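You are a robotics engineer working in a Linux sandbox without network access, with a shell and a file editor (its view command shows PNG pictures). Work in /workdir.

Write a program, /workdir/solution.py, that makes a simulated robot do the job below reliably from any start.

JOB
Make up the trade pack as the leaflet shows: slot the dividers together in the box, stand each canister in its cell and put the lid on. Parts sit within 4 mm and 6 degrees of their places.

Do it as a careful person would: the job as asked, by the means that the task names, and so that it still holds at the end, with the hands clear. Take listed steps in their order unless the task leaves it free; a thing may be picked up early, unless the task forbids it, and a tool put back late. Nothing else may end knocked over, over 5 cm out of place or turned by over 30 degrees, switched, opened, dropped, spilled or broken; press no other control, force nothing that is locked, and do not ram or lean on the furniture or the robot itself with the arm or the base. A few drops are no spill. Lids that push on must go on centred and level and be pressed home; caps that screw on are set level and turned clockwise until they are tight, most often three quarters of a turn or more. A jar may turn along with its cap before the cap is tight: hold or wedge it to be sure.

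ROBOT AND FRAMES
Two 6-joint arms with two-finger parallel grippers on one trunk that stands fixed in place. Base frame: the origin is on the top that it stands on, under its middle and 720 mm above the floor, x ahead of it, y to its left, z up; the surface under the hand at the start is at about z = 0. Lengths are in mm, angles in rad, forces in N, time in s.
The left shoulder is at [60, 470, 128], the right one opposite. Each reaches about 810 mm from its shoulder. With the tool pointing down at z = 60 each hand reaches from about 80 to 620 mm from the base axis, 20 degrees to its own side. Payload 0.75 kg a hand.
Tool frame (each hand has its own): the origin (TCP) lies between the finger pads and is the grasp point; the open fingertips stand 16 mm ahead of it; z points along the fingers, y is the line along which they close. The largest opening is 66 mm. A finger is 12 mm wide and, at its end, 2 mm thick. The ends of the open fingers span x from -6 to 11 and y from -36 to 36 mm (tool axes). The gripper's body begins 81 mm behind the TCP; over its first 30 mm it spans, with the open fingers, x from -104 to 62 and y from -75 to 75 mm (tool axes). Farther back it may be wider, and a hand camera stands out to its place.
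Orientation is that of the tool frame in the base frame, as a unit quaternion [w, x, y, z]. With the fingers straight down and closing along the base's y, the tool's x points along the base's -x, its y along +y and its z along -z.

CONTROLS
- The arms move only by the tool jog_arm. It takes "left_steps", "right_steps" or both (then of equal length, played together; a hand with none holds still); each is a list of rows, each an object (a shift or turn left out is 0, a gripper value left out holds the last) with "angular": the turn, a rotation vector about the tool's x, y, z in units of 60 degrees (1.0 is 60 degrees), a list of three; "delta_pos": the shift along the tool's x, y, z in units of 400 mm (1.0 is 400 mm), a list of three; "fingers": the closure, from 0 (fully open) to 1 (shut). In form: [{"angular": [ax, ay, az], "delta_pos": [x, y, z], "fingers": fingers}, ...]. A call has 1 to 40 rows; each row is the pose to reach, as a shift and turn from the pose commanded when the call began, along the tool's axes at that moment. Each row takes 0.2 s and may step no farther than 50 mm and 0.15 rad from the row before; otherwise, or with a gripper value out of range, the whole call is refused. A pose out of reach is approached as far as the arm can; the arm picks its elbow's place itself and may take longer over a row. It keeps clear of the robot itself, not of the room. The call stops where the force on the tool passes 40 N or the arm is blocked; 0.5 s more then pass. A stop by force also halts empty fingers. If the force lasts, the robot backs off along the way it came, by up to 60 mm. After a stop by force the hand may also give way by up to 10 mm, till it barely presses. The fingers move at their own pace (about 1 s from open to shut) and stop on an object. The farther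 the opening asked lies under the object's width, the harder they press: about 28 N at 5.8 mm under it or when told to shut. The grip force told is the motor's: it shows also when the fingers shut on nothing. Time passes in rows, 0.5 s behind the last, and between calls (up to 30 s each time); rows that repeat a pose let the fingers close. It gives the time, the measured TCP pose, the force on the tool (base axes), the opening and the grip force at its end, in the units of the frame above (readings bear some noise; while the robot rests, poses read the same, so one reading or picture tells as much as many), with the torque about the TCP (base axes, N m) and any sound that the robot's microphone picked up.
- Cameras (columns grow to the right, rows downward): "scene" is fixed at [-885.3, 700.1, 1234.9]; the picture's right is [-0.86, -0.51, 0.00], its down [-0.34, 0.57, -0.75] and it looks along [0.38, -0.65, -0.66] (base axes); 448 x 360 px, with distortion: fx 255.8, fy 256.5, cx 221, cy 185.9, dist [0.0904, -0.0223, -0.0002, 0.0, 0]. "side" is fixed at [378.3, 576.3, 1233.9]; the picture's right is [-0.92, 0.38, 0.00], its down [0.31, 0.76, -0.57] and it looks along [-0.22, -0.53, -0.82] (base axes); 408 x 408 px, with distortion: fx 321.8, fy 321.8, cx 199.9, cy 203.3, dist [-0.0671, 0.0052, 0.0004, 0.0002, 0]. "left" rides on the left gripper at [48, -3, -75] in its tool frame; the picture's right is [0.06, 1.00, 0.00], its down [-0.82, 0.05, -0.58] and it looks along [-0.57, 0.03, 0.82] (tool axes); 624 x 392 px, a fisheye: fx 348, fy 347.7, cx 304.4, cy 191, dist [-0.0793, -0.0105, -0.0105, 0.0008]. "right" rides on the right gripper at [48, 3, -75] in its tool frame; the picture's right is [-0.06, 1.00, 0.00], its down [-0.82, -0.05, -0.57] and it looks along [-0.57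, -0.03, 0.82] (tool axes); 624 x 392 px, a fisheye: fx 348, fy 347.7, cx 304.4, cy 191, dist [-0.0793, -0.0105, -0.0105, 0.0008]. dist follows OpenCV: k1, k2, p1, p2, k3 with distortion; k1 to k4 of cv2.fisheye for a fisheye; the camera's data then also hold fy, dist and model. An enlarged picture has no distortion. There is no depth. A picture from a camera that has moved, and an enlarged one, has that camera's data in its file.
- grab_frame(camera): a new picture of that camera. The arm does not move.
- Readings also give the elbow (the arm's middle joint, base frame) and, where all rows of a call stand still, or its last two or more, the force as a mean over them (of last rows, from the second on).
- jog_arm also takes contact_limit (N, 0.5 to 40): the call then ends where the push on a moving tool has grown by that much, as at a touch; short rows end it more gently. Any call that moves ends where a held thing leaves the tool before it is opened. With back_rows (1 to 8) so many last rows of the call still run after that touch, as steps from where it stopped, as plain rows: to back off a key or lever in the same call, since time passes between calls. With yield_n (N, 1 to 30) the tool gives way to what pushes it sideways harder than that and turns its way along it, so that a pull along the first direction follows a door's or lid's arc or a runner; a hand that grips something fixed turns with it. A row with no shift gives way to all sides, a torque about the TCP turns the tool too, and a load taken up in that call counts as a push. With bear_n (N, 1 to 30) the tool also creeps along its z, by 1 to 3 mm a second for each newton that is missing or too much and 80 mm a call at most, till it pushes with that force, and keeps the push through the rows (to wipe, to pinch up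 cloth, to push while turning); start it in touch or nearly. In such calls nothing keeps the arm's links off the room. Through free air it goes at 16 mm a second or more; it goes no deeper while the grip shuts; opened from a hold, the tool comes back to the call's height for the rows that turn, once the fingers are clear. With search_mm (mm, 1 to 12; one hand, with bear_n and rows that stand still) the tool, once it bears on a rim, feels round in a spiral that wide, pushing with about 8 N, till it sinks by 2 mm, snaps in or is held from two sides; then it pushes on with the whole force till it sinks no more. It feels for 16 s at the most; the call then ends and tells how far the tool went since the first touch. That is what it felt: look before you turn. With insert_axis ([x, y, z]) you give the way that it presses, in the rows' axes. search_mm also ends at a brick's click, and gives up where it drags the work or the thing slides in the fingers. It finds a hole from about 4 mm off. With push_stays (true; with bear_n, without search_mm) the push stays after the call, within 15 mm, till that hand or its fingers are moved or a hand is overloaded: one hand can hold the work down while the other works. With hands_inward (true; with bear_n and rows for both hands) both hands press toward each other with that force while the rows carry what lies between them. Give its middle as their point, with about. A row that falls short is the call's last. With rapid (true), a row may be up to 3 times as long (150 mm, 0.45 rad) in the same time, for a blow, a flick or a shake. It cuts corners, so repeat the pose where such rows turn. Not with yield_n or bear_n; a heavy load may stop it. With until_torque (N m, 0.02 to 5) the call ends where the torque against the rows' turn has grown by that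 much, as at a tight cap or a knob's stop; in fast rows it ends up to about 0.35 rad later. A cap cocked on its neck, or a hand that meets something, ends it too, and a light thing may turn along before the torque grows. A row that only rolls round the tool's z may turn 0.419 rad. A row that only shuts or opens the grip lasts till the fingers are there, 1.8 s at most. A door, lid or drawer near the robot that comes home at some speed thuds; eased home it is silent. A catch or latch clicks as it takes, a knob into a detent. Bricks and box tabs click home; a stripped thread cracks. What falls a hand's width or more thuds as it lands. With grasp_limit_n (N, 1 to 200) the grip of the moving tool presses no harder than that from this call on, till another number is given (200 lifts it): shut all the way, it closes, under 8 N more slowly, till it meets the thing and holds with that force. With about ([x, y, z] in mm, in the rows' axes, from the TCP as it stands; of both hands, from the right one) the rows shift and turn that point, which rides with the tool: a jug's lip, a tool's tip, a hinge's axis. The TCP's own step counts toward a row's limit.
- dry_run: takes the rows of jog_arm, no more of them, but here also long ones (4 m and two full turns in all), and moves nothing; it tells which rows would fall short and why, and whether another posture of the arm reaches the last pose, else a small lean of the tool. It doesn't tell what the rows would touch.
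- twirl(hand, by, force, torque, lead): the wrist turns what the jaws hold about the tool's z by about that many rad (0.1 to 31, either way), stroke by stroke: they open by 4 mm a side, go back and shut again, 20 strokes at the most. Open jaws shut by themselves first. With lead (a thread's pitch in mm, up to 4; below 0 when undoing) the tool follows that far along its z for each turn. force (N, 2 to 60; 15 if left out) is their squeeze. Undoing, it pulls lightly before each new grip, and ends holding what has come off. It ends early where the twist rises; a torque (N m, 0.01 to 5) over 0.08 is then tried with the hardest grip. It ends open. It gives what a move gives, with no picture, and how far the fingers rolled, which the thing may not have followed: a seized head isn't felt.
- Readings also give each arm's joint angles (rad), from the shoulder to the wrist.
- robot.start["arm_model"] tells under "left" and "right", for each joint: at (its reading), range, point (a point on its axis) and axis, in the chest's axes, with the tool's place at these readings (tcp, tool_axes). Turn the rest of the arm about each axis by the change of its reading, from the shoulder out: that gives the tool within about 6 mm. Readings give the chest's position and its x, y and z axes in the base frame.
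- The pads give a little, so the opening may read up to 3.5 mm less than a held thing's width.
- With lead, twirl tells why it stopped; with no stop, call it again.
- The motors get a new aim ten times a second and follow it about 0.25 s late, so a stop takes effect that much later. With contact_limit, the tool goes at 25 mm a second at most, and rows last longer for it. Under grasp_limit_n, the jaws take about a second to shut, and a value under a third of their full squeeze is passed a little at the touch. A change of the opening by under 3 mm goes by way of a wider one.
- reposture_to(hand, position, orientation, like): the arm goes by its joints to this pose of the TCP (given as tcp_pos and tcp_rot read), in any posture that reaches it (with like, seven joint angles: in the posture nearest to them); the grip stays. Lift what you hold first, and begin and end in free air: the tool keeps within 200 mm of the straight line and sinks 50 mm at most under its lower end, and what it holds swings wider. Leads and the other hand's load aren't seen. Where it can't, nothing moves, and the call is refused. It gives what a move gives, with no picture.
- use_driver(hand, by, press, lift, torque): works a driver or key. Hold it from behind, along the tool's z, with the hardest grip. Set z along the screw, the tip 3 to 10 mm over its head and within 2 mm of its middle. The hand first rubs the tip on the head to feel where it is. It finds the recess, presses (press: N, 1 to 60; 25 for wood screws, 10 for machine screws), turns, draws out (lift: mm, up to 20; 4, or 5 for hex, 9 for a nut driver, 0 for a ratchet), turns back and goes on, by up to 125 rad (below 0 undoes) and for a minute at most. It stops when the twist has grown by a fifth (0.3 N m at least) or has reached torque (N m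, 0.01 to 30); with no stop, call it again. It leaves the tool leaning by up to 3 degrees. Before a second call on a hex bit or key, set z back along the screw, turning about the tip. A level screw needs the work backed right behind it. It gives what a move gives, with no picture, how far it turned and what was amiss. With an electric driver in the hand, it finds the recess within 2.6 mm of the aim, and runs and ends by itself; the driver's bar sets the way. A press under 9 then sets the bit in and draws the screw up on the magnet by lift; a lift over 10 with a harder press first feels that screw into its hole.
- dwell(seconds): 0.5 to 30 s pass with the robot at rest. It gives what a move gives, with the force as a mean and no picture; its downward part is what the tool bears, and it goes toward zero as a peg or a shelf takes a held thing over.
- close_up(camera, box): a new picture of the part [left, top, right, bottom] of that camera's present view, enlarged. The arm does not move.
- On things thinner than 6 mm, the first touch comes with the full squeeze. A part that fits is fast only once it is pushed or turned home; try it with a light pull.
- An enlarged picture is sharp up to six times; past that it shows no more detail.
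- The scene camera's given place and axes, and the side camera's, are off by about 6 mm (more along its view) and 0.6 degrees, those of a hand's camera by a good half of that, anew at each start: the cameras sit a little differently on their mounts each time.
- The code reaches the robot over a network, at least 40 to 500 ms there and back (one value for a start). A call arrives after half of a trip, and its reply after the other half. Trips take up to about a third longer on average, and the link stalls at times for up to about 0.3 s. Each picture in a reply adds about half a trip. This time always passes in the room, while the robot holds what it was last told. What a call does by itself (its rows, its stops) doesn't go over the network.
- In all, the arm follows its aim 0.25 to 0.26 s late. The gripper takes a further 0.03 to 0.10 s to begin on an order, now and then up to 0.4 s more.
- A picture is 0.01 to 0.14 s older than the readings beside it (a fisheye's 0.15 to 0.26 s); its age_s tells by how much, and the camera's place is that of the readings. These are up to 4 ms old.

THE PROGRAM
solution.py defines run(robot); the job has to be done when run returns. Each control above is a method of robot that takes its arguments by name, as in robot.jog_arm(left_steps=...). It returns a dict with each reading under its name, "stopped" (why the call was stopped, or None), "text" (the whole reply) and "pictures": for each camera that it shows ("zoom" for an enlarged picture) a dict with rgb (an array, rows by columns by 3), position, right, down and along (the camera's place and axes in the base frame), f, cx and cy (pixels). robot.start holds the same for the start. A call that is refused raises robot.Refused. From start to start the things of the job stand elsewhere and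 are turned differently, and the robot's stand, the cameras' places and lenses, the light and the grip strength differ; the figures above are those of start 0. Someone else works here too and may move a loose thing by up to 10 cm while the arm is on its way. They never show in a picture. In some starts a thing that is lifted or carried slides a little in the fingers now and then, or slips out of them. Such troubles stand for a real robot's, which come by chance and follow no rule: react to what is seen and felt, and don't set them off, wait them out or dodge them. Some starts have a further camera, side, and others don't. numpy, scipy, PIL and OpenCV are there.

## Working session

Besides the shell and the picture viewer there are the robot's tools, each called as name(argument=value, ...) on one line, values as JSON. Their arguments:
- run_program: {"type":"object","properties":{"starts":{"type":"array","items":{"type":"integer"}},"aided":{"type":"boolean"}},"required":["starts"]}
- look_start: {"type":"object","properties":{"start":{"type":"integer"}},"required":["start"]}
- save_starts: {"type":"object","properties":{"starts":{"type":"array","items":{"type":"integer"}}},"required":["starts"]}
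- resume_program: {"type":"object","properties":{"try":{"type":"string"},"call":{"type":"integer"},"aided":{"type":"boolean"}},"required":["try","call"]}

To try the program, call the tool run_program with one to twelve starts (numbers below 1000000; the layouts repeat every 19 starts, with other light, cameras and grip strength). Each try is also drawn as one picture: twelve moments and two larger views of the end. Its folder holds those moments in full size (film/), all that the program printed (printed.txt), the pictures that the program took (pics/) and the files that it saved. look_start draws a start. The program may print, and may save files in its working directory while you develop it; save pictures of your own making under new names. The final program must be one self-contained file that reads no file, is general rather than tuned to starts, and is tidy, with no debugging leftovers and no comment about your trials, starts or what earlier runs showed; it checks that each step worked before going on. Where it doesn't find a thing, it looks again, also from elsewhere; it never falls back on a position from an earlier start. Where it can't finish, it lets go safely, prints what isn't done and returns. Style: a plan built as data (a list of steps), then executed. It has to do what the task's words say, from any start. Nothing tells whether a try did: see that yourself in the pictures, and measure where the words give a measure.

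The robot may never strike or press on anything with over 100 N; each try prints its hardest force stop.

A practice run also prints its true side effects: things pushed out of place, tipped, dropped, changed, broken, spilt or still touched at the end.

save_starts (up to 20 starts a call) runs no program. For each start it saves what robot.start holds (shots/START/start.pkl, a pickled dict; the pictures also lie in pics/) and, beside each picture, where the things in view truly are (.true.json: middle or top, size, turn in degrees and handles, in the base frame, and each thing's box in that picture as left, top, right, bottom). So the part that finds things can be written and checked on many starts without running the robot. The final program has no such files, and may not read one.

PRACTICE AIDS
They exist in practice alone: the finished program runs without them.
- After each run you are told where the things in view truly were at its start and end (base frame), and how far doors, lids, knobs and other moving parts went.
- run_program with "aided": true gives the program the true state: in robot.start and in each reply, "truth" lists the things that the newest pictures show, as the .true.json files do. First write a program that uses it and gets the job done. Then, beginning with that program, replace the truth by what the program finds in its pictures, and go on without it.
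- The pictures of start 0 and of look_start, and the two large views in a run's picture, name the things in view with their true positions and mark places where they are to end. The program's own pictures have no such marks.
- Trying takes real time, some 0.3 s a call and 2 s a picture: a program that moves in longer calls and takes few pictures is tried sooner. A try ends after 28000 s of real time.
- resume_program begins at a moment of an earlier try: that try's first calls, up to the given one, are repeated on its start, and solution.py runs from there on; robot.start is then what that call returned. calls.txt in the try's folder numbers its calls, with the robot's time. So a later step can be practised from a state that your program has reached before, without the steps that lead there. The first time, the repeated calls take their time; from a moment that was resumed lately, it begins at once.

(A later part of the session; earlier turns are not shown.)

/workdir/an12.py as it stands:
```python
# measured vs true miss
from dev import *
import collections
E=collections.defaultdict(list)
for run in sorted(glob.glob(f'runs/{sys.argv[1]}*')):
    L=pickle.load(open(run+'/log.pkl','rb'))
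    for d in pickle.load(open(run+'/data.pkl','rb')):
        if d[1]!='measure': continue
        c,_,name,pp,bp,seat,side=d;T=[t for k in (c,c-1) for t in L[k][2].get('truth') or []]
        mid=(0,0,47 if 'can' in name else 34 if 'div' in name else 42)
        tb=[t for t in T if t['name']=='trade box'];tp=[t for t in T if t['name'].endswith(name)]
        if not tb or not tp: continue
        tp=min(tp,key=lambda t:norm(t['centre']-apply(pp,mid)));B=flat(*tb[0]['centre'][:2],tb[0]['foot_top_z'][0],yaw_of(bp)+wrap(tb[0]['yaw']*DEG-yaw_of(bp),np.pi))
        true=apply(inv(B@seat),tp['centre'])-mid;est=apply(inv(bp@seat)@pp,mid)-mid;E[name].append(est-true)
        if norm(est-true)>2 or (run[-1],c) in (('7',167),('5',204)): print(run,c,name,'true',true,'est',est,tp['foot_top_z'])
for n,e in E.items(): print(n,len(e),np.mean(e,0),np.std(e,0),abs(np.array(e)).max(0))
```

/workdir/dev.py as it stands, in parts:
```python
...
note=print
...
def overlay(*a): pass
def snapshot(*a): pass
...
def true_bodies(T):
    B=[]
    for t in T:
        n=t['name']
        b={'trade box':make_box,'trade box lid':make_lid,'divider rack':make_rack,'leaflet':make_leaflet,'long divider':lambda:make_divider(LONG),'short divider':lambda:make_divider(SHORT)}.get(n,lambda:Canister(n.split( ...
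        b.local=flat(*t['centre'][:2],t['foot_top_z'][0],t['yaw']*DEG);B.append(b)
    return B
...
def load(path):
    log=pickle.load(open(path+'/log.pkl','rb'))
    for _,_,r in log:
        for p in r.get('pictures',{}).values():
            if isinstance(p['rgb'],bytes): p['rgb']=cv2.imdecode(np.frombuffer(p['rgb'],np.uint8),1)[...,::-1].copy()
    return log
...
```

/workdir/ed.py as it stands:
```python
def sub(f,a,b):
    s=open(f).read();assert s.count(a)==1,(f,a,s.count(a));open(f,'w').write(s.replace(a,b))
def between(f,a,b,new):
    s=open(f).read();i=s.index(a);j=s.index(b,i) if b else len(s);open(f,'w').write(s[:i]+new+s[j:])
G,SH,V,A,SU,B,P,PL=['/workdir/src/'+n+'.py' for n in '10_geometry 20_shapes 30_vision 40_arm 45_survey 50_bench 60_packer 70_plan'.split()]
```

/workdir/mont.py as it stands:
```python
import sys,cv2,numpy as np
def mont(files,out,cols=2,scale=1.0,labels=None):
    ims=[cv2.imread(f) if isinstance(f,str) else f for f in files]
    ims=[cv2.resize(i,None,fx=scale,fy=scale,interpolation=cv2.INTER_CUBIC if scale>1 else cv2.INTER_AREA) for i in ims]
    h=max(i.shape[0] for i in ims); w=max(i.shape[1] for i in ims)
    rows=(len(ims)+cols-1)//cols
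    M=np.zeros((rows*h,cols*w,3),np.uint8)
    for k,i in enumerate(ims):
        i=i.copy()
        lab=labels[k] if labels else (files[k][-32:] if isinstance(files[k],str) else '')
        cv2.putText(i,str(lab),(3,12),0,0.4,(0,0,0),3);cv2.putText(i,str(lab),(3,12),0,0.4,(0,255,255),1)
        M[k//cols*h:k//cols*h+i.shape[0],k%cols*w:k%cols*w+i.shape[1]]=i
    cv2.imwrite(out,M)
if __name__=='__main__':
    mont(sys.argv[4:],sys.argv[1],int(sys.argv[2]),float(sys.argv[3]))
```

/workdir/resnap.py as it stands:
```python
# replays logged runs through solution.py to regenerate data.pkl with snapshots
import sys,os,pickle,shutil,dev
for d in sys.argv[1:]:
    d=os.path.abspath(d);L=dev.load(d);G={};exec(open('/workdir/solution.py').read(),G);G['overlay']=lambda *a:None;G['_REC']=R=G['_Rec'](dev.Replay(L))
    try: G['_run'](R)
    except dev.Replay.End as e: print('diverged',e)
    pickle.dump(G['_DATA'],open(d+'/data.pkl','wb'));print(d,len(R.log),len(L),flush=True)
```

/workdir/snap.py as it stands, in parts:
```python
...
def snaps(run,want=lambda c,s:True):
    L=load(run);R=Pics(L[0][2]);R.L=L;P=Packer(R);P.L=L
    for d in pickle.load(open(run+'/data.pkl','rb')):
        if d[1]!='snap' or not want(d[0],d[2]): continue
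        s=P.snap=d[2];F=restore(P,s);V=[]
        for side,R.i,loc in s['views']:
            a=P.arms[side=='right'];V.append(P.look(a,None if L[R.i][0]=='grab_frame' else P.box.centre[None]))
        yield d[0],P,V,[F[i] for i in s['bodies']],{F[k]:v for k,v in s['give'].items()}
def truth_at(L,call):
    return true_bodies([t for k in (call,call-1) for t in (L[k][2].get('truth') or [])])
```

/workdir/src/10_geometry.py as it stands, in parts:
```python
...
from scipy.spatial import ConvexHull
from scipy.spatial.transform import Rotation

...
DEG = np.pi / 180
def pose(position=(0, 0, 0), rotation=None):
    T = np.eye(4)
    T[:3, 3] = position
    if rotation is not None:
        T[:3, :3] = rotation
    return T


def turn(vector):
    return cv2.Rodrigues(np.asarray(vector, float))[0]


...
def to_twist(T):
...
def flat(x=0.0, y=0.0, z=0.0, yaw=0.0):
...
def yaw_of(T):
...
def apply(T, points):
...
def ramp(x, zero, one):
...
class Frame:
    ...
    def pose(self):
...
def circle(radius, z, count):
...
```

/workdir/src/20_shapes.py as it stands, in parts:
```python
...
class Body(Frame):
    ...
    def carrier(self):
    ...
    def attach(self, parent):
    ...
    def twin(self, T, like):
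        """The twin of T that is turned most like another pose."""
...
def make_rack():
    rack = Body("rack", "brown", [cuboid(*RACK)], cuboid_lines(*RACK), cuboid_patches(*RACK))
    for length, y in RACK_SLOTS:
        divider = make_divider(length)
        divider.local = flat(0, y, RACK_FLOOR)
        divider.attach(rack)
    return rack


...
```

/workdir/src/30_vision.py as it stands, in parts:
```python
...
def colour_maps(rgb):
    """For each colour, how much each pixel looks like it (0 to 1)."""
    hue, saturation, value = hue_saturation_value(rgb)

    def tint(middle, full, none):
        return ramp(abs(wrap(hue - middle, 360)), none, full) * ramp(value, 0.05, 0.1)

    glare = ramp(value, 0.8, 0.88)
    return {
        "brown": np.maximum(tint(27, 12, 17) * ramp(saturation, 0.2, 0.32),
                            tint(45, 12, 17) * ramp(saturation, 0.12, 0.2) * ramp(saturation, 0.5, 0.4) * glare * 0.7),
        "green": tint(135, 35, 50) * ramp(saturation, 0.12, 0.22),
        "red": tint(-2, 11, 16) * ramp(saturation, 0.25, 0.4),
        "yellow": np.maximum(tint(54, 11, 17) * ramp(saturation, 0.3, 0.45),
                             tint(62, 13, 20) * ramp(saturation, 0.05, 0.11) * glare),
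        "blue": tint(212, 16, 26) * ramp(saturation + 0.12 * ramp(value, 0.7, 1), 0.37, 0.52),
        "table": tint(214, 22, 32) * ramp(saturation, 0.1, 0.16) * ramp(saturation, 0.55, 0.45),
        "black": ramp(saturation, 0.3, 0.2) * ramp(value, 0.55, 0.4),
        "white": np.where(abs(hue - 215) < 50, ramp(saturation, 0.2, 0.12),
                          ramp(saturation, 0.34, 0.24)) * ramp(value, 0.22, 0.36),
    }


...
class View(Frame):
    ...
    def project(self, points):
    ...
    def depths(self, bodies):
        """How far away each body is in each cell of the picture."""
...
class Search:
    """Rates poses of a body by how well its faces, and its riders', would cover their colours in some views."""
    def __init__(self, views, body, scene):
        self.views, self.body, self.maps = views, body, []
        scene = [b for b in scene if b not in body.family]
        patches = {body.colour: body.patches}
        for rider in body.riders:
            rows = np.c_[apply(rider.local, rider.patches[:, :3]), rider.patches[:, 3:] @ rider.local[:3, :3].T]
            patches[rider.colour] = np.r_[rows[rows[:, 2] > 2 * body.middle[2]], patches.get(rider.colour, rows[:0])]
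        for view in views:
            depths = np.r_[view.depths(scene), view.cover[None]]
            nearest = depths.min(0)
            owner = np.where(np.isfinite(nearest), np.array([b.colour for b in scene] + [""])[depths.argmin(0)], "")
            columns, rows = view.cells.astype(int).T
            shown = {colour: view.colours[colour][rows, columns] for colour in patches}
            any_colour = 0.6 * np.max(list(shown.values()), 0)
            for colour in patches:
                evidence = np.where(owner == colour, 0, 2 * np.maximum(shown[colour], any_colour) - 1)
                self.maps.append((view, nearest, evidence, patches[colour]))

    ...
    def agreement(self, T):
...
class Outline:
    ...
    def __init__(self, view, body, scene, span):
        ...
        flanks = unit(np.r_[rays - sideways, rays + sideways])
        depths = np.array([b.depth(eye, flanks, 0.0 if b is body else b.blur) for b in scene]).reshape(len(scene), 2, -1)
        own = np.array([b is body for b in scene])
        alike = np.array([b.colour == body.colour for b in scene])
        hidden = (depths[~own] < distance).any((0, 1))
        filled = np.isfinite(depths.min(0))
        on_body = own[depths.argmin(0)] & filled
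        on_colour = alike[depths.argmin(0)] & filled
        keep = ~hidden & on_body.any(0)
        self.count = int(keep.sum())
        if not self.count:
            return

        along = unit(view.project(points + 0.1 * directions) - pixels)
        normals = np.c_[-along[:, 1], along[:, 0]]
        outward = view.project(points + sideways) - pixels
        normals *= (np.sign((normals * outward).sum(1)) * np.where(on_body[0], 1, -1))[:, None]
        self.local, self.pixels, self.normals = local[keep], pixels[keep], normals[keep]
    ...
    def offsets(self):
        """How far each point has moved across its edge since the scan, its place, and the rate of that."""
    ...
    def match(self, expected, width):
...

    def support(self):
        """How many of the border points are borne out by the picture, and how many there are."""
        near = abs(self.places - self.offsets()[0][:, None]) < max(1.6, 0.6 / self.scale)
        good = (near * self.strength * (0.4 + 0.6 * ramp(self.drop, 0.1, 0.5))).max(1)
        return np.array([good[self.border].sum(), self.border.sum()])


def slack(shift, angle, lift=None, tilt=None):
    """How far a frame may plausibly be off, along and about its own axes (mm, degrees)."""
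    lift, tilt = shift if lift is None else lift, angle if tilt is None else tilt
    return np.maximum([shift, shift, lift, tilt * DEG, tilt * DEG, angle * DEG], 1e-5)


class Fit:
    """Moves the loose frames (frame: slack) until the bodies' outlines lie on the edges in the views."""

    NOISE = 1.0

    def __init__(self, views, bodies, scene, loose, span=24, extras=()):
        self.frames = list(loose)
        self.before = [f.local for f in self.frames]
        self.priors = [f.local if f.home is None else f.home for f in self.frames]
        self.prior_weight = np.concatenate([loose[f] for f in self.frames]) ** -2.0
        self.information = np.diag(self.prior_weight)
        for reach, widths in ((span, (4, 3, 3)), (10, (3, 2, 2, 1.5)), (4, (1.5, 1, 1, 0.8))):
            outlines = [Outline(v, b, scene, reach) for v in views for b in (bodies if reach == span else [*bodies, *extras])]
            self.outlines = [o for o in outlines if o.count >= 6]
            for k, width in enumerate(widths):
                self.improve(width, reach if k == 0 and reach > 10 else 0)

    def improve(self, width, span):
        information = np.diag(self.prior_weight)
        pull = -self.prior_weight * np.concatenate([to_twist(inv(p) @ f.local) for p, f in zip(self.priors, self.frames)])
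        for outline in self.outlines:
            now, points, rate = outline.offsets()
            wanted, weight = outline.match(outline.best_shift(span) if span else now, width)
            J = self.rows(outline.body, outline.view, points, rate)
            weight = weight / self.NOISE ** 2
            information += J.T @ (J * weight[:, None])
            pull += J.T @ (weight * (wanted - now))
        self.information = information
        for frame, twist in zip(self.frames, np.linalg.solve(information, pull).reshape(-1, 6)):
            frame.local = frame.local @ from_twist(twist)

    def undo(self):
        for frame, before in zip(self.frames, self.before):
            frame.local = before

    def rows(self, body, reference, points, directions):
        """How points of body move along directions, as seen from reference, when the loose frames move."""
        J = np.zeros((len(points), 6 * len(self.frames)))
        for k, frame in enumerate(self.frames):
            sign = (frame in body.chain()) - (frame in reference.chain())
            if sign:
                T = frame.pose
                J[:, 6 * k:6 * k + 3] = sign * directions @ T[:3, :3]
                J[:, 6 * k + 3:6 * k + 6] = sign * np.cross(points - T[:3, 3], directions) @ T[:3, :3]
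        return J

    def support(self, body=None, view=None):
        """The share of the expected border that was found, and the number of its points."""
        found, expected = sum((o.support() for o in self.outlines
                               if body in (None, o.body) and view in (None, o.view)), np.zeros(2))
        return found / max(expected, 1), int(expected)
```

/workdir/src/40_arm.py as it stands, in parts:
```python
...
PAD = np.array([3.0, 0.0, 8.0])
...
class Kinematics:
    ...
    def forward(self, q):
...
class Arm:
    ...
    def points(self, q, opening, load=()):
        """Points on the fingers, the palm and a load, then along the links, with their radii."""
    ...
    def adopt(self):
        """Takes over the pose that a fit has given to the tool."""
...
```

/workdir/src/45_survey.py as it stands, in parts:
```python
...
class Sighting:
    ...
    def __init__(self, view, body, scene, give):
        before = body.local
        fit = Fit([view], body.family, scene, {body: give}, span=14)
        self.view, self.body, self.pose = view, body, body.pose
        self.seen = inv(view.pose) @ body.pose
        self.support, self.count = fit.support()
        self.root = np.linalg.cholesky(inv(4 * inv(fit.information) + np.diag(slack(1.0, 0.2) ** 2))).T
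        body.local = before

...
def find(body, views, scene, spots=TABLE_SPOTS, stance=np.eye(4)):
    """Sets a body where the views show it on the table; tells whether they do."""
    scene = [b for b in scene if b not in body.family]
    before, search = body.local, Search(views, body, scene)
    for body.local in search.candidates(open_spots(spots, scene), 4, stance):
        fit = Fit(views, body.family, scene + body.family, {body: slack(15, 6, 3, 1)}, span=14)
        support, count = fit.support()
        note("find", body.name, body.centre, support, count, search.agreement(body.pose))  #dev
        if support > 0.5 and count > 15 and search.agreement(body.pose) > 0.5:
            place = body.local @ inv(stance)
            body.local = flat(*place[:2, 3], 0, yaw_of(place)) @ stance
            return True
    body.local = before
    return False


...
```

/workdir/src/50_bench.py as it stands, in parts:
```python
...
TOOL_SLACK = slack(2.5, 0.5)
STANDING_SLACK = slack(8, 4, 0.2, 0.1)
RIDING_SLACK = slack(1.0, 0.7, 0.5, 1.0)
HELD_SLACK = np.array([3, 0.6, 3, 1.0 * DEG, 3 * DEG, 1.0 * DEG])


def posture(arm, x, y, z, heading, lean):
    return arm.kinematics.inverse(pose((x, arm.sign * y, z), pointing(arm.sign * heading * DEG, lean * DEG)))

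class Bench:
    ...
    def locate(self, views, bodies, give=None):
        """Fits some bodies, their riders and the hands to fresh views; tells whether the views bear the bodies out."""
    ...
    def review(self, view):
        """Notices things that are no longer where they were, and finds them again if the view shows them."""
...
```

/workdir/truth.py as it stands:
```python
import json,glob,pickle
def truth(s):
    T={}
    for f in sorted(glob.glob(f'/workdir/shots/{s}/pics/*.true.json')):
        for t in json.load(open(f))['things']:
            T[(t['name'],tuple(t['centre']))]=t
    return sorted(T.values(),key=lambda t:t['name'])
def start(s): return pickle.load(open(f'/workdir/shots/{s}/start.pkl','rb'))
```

View /workdir/v/a.png

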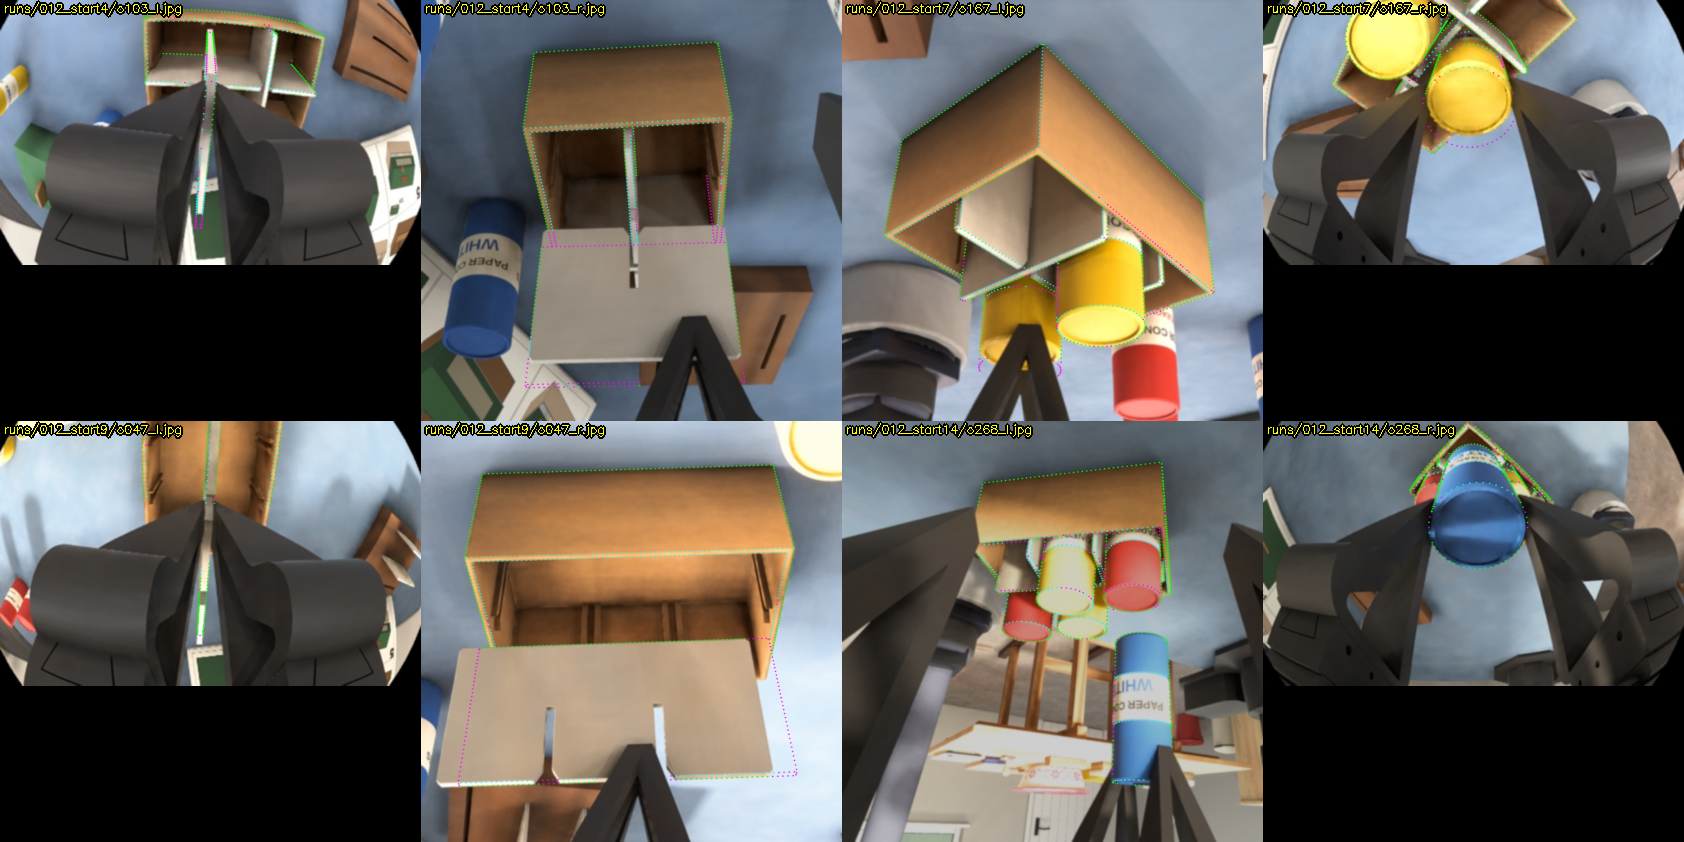

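```bash
cd /workdir
ls; git status 2>&1 | head -2; grep -n "def locate" -A24 src/50_bench.py | cut -c1-160
```

```text
an1.py
an10.pkl
an10.py
an11.py
an12.py
an2.py
an3.py
an4.pkl
an4.py
an5.py
an6.py
an7.py
an8.py
an9.py
build.py
crops.pkl
dev.py
ed.py
fake.py
kin.py
mont.py
pics
probe.py
probe2.py
resnap.py
runs
shots
sim.py
snap.py
solution.py
src
start0
t1.py
t10.py
t11.py
t12.py
t13.py
t14.py
t2.py
t3.py
t4.py
t5.py
t6.py
t7.py
t8.py
t9.py
truth.py
v
wrap.py
bash: line 94: git: command not found
111:    def locate(self, views, bodies, give=None):
112-        """Fits some bodies, their riders and the hands to fresh views; tells whether the views bear the bodies out."""
113-        snapshot(self, views, bodies, give)  #dev
114-        loose = {view.arm.tool: TOOL_SLACK for view in views}
115-        for body in bodies:
116-            loose.update({rider: RIDING_SLACK for rider in body.carrier.riders})
117-            loose[body.carrier] = STANDING_SLACK if body.carrier.parent is None else HELD_SLACK
118-        loose.update(give or {})
119-        extras = [f for f in loose if isinstance(f, Body) and f not in bodies]
120-        fit = Fit(views, bodies, self.scene, loose, 32, extras)
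121-        ratings = [(*fit.support(b), Search(views, b, self.scene).agreement(b.pose)) for b in bodies]
122-        note("locate", *[f"{b.name} {s:.2f}/{n}/{a:.2f} {to_twist(inv(fit.before[fit.frames.index(b)]) @ b.local)[:3].round(1)}" for b, (s, n, a) in zip(bod
123-        overlay(fit, views)  #dev
124-        if any(support + 0.25 * agreement < 0.58 or count < 10 for support, count, agreement in ratings):
125-            fit.undo()
126-            return False
127-        for view in views:
128-            view.arm.adopt()
129-        return True
130-
131-    def review(self, view):
132-        """Notices things that are no longer where they were, and finds them again if the view shows them."""
133-        for body in self.things:
134-            if body.parent is None:
135-                (score,), (total,) = Search([view], body, self.scene).rate(body.pose[None])
```

```bash
cd /workdir && python3 - <<'E'
from ed import *
between(V,'    def support(self):\n        """How many','def slack(','''    def support(self):
        """How many border points the picture bears out, the same by their worst direction, and how many there are."""
        near = abs(self.places - self.offsets()[0][:, None]) < max(1.6, 0.6 / self.scale)
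        good = (near * self.strength * (0.4 + 0.6 * ramp(self.drop, 0.1, 0.5))).max(1)[self.border]
        facing = (self.normals[self.border] @ circle(1, 0, 24)[:12, :2].T) ** 2
        worst = ((good @ facing + 3 * good.sum() / max(len(good), 1)) / (facing.sum(0) + 3)).min()
        return np.array([good.sum(), worst * len(good), len(good)])


''')
sub(V,'''    NOISE = 1.0
''','''    SWELL = 0.6  # by about so many pixels, blur and glare may widen or narrow a whole outline
''')
between(V,'            J = self.rows(outline.body','        self.information = information','''            J = np.c_[self.rows(outline.body, outline.view, points, rate), outline.border]
            H, g = J.T @ (J * weight[:, None]), J.T @ (weight * (wanted - now))
            share = H[:-1, -1] / (H[-1, -1] + self.SWELL ** -2)
            information += H[:-1, :-1] - np.outer(share, H[-1, :-1])
            pull += g[:-1] - share * g[-1]
''')
between(V,'    def undo(self):','    def rows(','''    def undo(self):
        for frame, local in zip(self.frames, self.before):
            frame.local = local

    def redo(self):
        for frame, local in zip(self.frames, self.after):
            frame.local = local

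''')
sub(V,'''reach if k == 0 and reach > 10 else 0)
''','''reach if k == 0 and reach > 10 else 0)
        self.after = [f.local for f in self.frames]
''')
between(V,'    def support(self, body=None',None,'''    def support(self, body=None):
        """The share of the expected border that was found, the same by its worst direction, and its number of points."""
        found, worst, expected = sum((o.support() for o in self.outlines if body in (None, o.body)), np.zeros(3))
        return found / max(expected, 1), worst / max(expected, 1), int(expected)
''')
sub(SU,'self.support, self.count = fit.support()','self.support, _, self.count = fit.support()')
sub(SU,'support, count = fit.support()','support, worst, count = fit.support()')
sub(SU,'body.centre, support, count,','body.centre, support, worst, count,')
sub(SU,'if support > 0.5 and count > 15','if support > 0.5 and worst > 0.3 and count > 15')
sub(V,'''        "black": ramp''','''        "blank": ramp(value, 0.92, 0.98) * ramp(saturation, 0.25, 0.15),
        "black": ramp''')
sub(V,'''            any_colour = 0.6 * np.max(list(shown.values()), 0)
''','''            any_colour = np.maximum(0.6 * np.max(list(shown.values()), 0), 0.45 * view.colours["blank"][rows, columns])
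''')
sub(SH,'''        divider.attach(rack)
''','''        divider.attach(rack)
        divider.home = divider.local
''')
sub(B,'RIDING_SLACK = slack(1.0, 0.7, 0.5, 1.0)','RIDING_SLACK = slack(1.0, 0.7, 0.5, 1.5)')
sub(B,'''3 * DEG, 1.0 * DEG])
''','''3 * DEG, 1.0 * DEG])
SHOVES = [flat(x, y, 0, yaw * DEG) for x, y, yaw in ((14, 0, 0), (-14, 0, 0), (0, 14, 0), (0, -14, 0), (0, 0, 9), (0, 0, -9))]
SLIDES = [pose(PAD + (x, 0, z), turn((0, pitch * DEG, 0))) @ pose(-PAD) for x, z, pitch in (
    (0, 8, 0), (0, -8, 0), (8, 0, 0), (-8, 0, 0), (0, 3, 8), (0, 3, -8), (0, 16, 0), (0, 5, 17), (0, 5, -17))]
''')
between(B,'    def locate(','    def review(','''    def locate(self, views, bodies, give=None):
        """Fits some bodies, their riders and the hands to fresh views; tells whether the views bear the bodies out.

        Where a body fits poorly, the fit is begun anew from where it may have slid or been shoved to.
        """
        snapshot(self, views, bodies, give)  #dev
        loose = {view.arm.tool: TOOL_SLACK for view in views}
        for body in bodies:
            loose.update({rider: RIDING_SLACK for rider in body.carrier.riders})
            loose[body.carrier] = HELD_SLACK if body.carrier.parent else STANDING_SLACK
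        loose.update(give or {})
        extras = [f for f in loose if isinstance(f, Body) and f not in bodies]

        def attempt(frame, local):
            before, frame.local = frame.local, local
            fit = Fit(views, bodies, self.scene, loose, 32, extras)
            marks = np.array([np.mean(fit.support(b)[:2]) for b in bodies])
            fit.undo()
            frame.local = before
            return fit, marks

        best, marks = attempt(bodies[0], bodies[0].local)
        first = marks  #dev
        doubtful, bar = bodies[marks.argmin()].carrier, marks.sum() + 0.1
        for local in [T @ doubtful.local for T in SLIDES] if doubtful.parent else [doubtful.local @ T for T in SHOVES]:
            if marks.min() > 0.7:
                break
            fit, new_marks = attempt(doubtful, local)
            if new_marks.sum() > bar:
                best, marks, bar = fit, new_marks, new_marks.sum()
        old = {f: f.local for f in loose}  #dev
        best.redo()
        ratings = [(*best.support(b), Search(views, b, self.scene).agreement(b.pose)) for b in bodies]
        note("locate", *[f"{b.name} {s:.2f}/{w:.2f}/{n}/{a:.2f} {to_twist(inv(old[b]) @ b.local)[:3].round(1)}" for b, (s, w, n, a) in zip(bodies, ratings)], "tools", *[to_twist(inv(old[v.arm.tool]) @ v.arm.tool.local)[:3].round(1) for v in views], "" if first is marks else f"RETRIED {first}")  #dev
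        overlay(best, views)  #dev
        self.ratings = ratings, first  #dev
        if any(support + 0.25 * agreement < 0.58 or count < 10 for support, _, count, agreement in ratings):
            for frame, local in old.items():
                frame.local = local
            return False
        for view in views:
            view.arm.adopt()
        return True

''')
sub(B,"for f in loose}  #dev\n","for f in loose}\n")
E
cat > t15.py <<'E'
# unperturbed replay of all locate calls: ratings and error against truth
from snap import *
dev.note=lambda *a:None
out=[]
for run in sys.argv[2:]:
    for c,P,V,bodies,give in snaps(run):
        if bodies[0].carrier in P.missing: continue
        for r in P.rack.riders: r.home=r.local=flat(0,round(r.local[1,3]/45)*45,6,np.round(yaw_of(r.local)/np.pi)*np.pi)
        if len(V)==1: bodies=[bodies[0].carrier]
        z=V[0].arm.tool.pose[2,3];t=time.time();ok=P.locate(V,bodies,give);t=time.time()-t;err=V[0].arm.tool.pose[2,3]-V[0].arm.kinematics.forward(V[0].arm.angles+V[0].arm.offsets)[2,3]
        if len(V)==2:
            TB=truth_at(P.L,c);b=bodies[1];tb=[x for x in TB if x.name=='box'];tp=[x for x in TB if x.name==b.name];err=np.nan
            if tb and tp:
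                tp=min(tp,key=lambda x:norm(x.centre-b.centre));err=norm(apply(inv(P.box.twin(tb[0].pose,P.box.pose)),tp.centre)-apply(inv(P.box.pose),b.centre))
        out.append((run[-2:],c,[b.name for b in bodies],ok,P.ratings,err,t))
pickle.dump(out,open(sys.argv[1],'wb'))
E
cat > t16.py <<'E'
import pickle,numpy as np,collections
np.set_printoptions(precision=2,suppress=True,linewidth=200)
O=pickle.load(open('v/a.pkl','rb'))+pickle.load(open('v/b.pkl','rb'));D=collections.defaultdict(list)
for run,c,names,ok,(R,first),err,t in O:
    for n,r in zip(names,R): D[n,len(names)].append((r[0],r[1],r[3],err,t))
    if not ok or abs(err)>(3 if len(names)==2 else 6) or abs(sum(np.mean(r[:2]) for r in R)-first.sum())>.01: print(run,c,names,ok,np.array(R).ravel(),first,round(err,1))
for k,v in sorted(D.items()): v=np.array(v);print(k,len(v),*np.percentile(v[:,:3],[0,10,50],axis=0).T,'err',np.nanmean(v[:,3]).round(1),np.nanstd(v[:,3]).round(1),'t',v[:,4].mean().round(1))
E
export OMP_NUM_THREADS=1 OPENBLAS_NUM_THREADS=1; (python3 t15.py v/a.pkl runs/012_start{4,9,16} > v/f1.txt 2>&1 & python3 t15.py v/b.pkl runs/012_start{7,14} > v/f2.txt 2>&1; wait); cat v/f1.txt v/f2.txt; python3 t16.py
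```

```text
t4 103 ['box', 'short divider'] True [  0.99   0.98 260.     0.72   0.88   0.86 174.     0.75] [0.89 0.59] 1.5
t4 106 ['box', 'short divider'] True [  0.98   0.97 281.     0.79   0.91   0.9  197.     0.52] [0.98 0.53] 0.9
t4 176 ['box', 'yellow canister'] True [  0.88   0.85 361.     0.68   0.81   0.74  78.     0.88] [0.86 0.57] 1.2
t4 310 ['box', 'lid'] True [  0.87   0.82 171.     0.62   0.89   0.8  253.     0.79] [0.68 0.84] 1.1
t9 32 ['box'] False [  0.03   0.01 106.    -0.23] [0.02] 0.0
t9 40 ['rack'] True [ 0.91  0.89 66.    0.57] [0.9] -11.4
t9 47 ['box', 'long divider'] True [  1.     0.99 240.     1.     0.86   0.79 309.     0.98] [0.94 0.42] 0.9
t9 50 ['box', 'long divider'] True [  1.     0.99 248.     1.     0.85   0.79 305.     0.98] [1.   0.47] 0.8
t9 82 ['box', 'short divider'] True [  0.98   0.97 307.     0.83   0.71   0.66 291.     0.9 ] [0.6  0.65] 1.1
t9 97 ['box', 'short divider'] True [  0.96   0.91 424.     0.91   0.87   0.83 122.     0.52] [0.93 0.7 ] 1.1
t9 171 ['yellow canister'] True [  0.82   0.8  111.     0.83] [0.57] -1.4
16 80 ['rack'] False [  0.26   0.07 112.    -0.19] [0.17] -1.3
t7 167 ['box', 'yellow canister'] True [  0.89   0.85 328.     0.71   0.92   0.88  94.     0.94] [0.87 0.47] 1.3
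t7 170 ['box', 'yellow canister'] True [  0.9    0.85 325.     0.7    0.86   0.78  93.     0.95] [0.87 0.42] 1.2
t7 338 ['box', 'lid'] True [  0.78   0.69 173.     0.63   0.91   0.82 251.     0.8 ] [0.73 0.86] 3.5
t7 341 ['box', 'lid'] True [  0.94   0.87 141.     1.     0.9    0.86 298.     0.76] [0.9  0.88] 3.1
t7 344 ['box', 'lid'] True [  0.74   0.63 188.     0.94   0.91   0.87 295.     0.76] [0.68 0.89] 4.4
14 123 ['box', 'short divider'] True [  0.95   0.94 271.     0.76   0.77   0.73 235.     0.7 ] [0.95 0.75] 4.8
14 170 ['box', 'yellow canister'] True [  0.92   0.86 361.     0.67   0.83   0.77  91.     0.92] [0.89 0.64] 2.5
14 224 ['box', 'red canister'] True [  0.9    0.84 277.     0.67   0.83   0.8   98.     0.91] [0.88 0.69] 1.2
14 268 ['box', 'blue canister'] True [  0.77   0.66 323.     0.57   0.67   0.6  242.     0.96] [0.71 0.63] 3.6
('blue canister', 1) 28 [0.59 0.63 0.75] [0.52 0.58 0.72] [0.65 0.78 0.93] err -0.0 0.9 t 0.1
('blue canister', 2) 46 [0.57 0.65 0.71] [0.55 0.59 0.65] [0.37 0.55 0.85] err 1.3 0.7 t 1.7
('box', 1) 9 [0.03 0.44 0.87] [0.01 0.14 0.81] [-0.23  0.71  1.  ] err -0.2 0.8 t 0.1
('box', 2) 257 [0.72 0.82 0.9 ] [0.63 0.75 0.86] [0.47 0.6  0.72] err 1.2 0.7 t 0.8
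('lid', 1) 16 [0.94 0.96 1.  ] [0.9  0.92 1.  ] [0.77 0.78 0.79] err -0.5 0.5 t 0.0
('lid', 2) 22 [0.87 0.9  0.94] [0.78 0.82 0.93] [0.74 0.75 0.77] err 2.2 1.0 t 0.6
('long divider', 2) 33 [0.81 0.83 0.87] [0.64 0.69 0.79] [0.75 0.83 0.91] err 0.9 0.5 t 0.3
('rack', 1) 44 [0.26 0.92 1.  ] [0.07 0.89 0.99] [-0.19  0.72  0.81] err -0.3 1.9 t 0.1
('red canister', 1) 24 [0.8  0.8  0.83] [0.76 0.77 0.8 ] [0.9  0.92 0.96] err -0.9 0.9 t 0.0
('red canister', 2) 45 [0.62 0.7  0.74] [0.56 0.63 0.69] [0.67 0.89 0.96] err 1.1 0.3 t 0.8
('short divider', 2) 59 [0.64 0.71 0.79] [0.57 0.62 0.73] [-0.06  0.28  0.63] err 1.1 0.7 t 0.5
('yellow canister', 1) 24 [0.75 0.81 0.88] [0.71 0.78 0.85] [0.83 0.92 0.96] err -0.5 0.9 t 0.0
('yellow canister', 2) 52 [0.62 0.74 0.8 ] [0.55 0.67 0.76] [0.52 0.76 0.92] err 1.2 0.5 t 0.5
```

```bash
cd /workdir && cat > show.py <<'E'
# show.py run:call ...  -> v/a.png overlays of a replayed locate
from snap import *
I=[]
def ov(fit,views):
    for v in views:
        im=v.rgb[...,::-1].clip(0,255).astype(np.uint8).copy()
        for o in fit.outlines:
            if o.view is v:
                now,pts,_=o.offsets();pl,w=o.match(now,1.)
                for p,ww,bd in zip(v.project(pts),w,o.border): cv2.circle(im,tuple(np.round(p*16).astype(int)),16,((0,255,0) if bd else (255,255,0)) if ww>.12 else (255,0,255),-1,cv2.LINE_AA,4)
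        I.append(im)
dev.overlay=ov
for a in sys.argv[1:]:
    run,call=a.split(':')
    for c,P,V,bodies,give in snaps('runs/'+run,lambda c,s:c==int(call)): P.locate(V,bodies if len(V)>1 else [bodies[0].carrier],give)
I.sort(key=lambda i:-i.shape[0]);big=[i for i in I if i.shape[0]>400];small=I[len(big):]
rows=[np.hstack(x) for x in (big,small) if x];w=max(r.shape[1] for r in rows)
cv2.imwrite('v/a.png',np.vstack([np.pad(r,((0,0),(0,w-r.shape[1]),(0,0))) for r in rows]))
E
OMP_NUM_THREADS=1 python3 show.py 012_start7:344 012_start14:123
```

```text
locate box 0.74/0.63/188/0.94 [ 0.8  1.7 -0. ] lid 0.91/0.87/295/0.76 [-0.1 -0.1  0.1] tools [-0.2 -0.4  0.5] [-0.6  0.2 -0.8] 
locate box 0.95/0.94/271/0.76 [-1.1 -1.3  0. ] short divider 0.77/0.73/235/0.70 [-1.1 -0.  -4.9] tools [-0.2  0.5 -0.1] [0.4 0.  0.6] 
```

View /workdir/v/a.png

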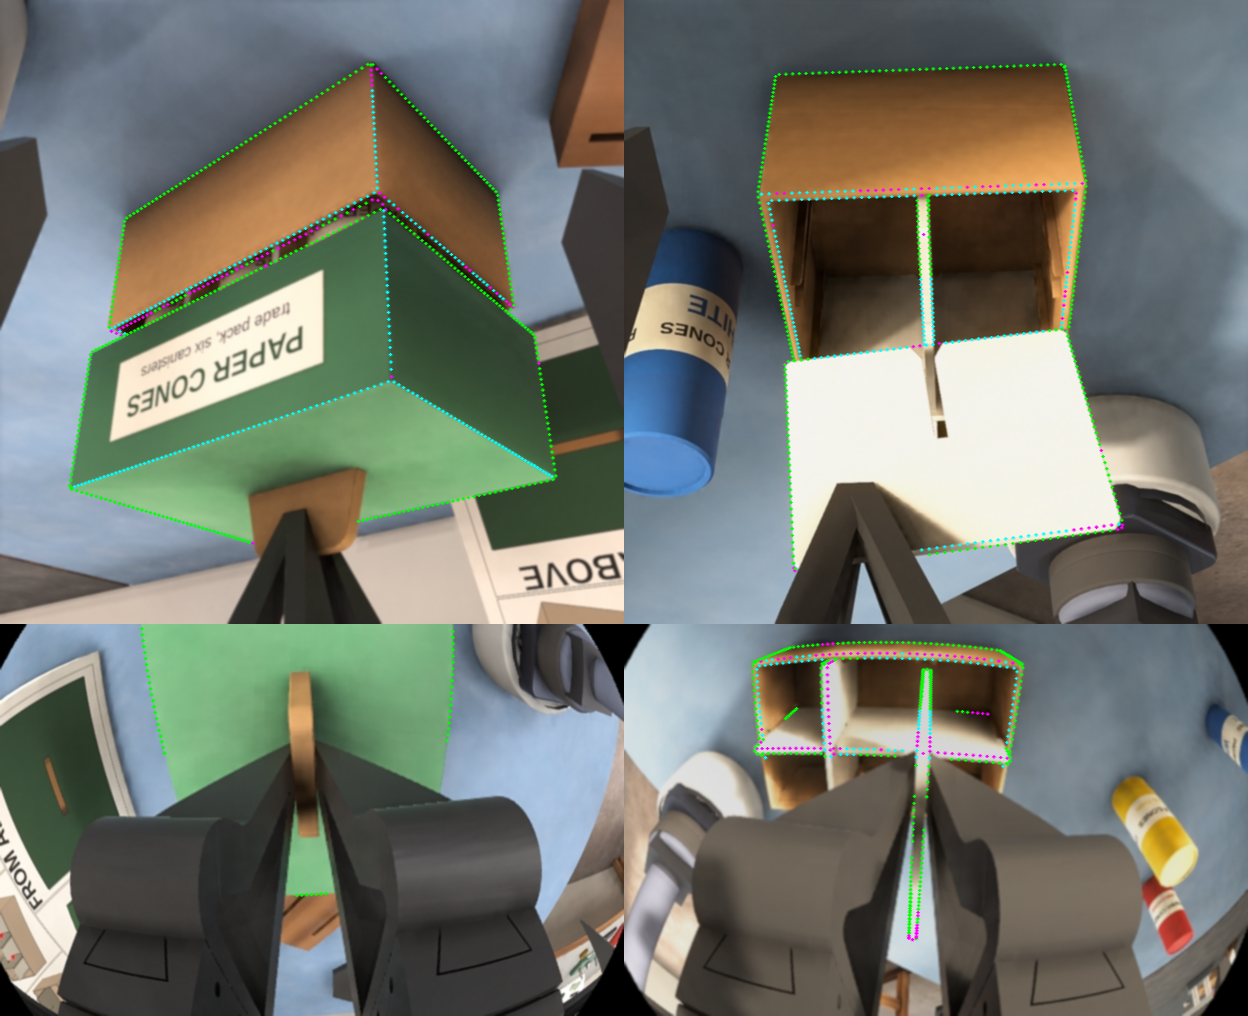

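```bash
cd /workdir && python3 - <<'E'
from ed import *
sub(V,'''        keep = ~hidden & on_body.any(0)
''','''        brink = np.ptp(np.minimum(depths[own][0], 1e4), axis=0) > 6
        beside_brink = ~brink & (cdist(local, local[brink]) < 4.5).any(1)
        keep = ~hidden & on_body.any(0) & ~beside_brink
''')
sub(G,'from scipy.spatial.transform','from scipy.spatial.distance import cdist\nfrom scipy.spatial.transform')
sub('dev.py',"B.append(b)","b.mid=np.array(t['centre']);B.append(b)")
sub('t15.py',"P.box.pose)),tp.centre)","P.box.pose)),tp.mid)")
sub('t16.py',"if not ok or abs(err)>(3 if len(names)==2 else 6) or abs(sum(np.mean(r[:2]) for r in R)-first.sum())>.01:","if not ok or abs(err)>(2.6 if len(names)==2 else 6):")
E
export OMP_NUM_THREADS=1 OPENBLAS_NUM_THREADS=1; (python3 t15.py v/a.pkl runs/012_start{4,9,16} > v/f1.txt 2>&1 & python3 t15.py v/b.pkl runs/012_start{7,14} > v/f2.txt 2>&1; wait); cat v/f1.txt v/f2.txt; python3 t16.py
```

```text
t9 32 ['box'] False [  0.07   0.02 106.    -0.2 ] [0.05] 0.0
t9 40 ['rack'] True [ 0.92  0.9  68.    0.59] [0.91] -10.8
t9 165 ['box', 'yellow canister'] True [  0.82   0.76 420.     0.66   0.84   0.78 134.     0.85] [0.83 0.65] 2.8
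16 80 ['rack'] False [  0.26   0.07 113.    -0.18] [0.16] -1.3
t7 167 ['box', 'yellow canister'] True [  0.82   0.78 324.     0.7    0.81   0.72  99.     0.94] [0.8  0.77] 6.0
t7 264 ['box', 'blue canister'] True [  0.82   0.75 181.     0.65   0.74   0.69 228.     0.94] [0.79 0.72] 2.9
14 343 ['box', 'lid'] True [  0.82   0.74 167.     0.86   0.96   0.94 318.     0.76] [0.78 0.95] 2.6
('blue canister', 1) 28 [0.59 0.64 0.75] [0.52 0.58 0.72] [0.65 0.8  0.93] err -0.0 0.9 t 0.1
('blue canister', 2) 46 [0.58 0.65 0.7 ] [0.53 0.59 0.66] [0.38 0.57 0.85] err 1.2 0.5 t 1.9
('box', 1) 9 [0.07 0.64 0.87] [0.02 0.26 0.77] [-0.2   0.73  1.  ] err 0.6 1.3 t 0.1
('box', 2) 257 [0.76 0.84 0.9 ] [0.68 0.78 0.87] [0.47 0.6  0.72] err 1.1 0.6 t 0.8
('lid', 1) 16 [0.94 0.96 1.  ] [0.9  0.92 1.  ] [0.77 0.78 0.79] err -0.5 0.5 t 0.0
('lid', 2) 22 [0.87 0.9  0.94] [0.78 0.82 0.93] [0.74 0.75 0.77] err 1.2 0.6 t 0.4
('long divider', 2) 33 [0.78 0.83 0.86] [0.62 0.7  0.8 ] [0.7  0.83 0.91] err 0.7 0.2 t 0.3
('rack', 1) 44 [0.26 0.92 0.99] [0.07 0.9  0.99] [-0.18  0.72  0.81] err -0.2 1.8 t 0.1
('red canister', 1) 24 [0.79 0.8  0.82] [0.76 0.77 0.8 ] [0.9  0.92 0.96] err -0.9 0.9 t 0.1
('red canister', 2) 45 [0.59 0.69 0.74] [0.47 0.62 0.7 ] [0.71 0.89 0.96] err 1.0 0.4 t 0.9
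('short divider', 2) 59 [0.64 0.71 0.79] [0.57 0.61 0.73] [-0.03  0.29  0.64] err 1.0 0.4 t 0.4
('yellow canister', 1) 24 [0.75 0.78 0.88] [0.7  0.76 0.85] [0.86 0.92 0.96] err -0.5 0.9 t 0.1
('yellow canister', 2) 52 [0.62 0.75 0.8 ] [0.54 0.67 0.76] [0.52 0.78 0.91] err 1.3 0.8 t 0.6
```

```bash
cd /workdir && OMP_NUM_THREADS=1 python3 show.py 012_start7:167 012_start9:165
```

```text
locate box 0.82/0.78/324/0.70 [-1.  -0.4 -0. ] yellow canister 0.81/0.72/99/0.94 [-2.3  0.8 -7. ] tools [ 0.2 -0.1  1.2] [ 0.1 -0.3 -5.9] 
locate box 0.82/0.76/420/0.66 [-0.1  0.5  0. ] yellow canister 0.84/0.78/134/0.85 [-2.7  0.1  0.8] tools [-0.  -0.   1.7] [-0.   0.8  0.5] RETRIED [0.83 0.65]
```

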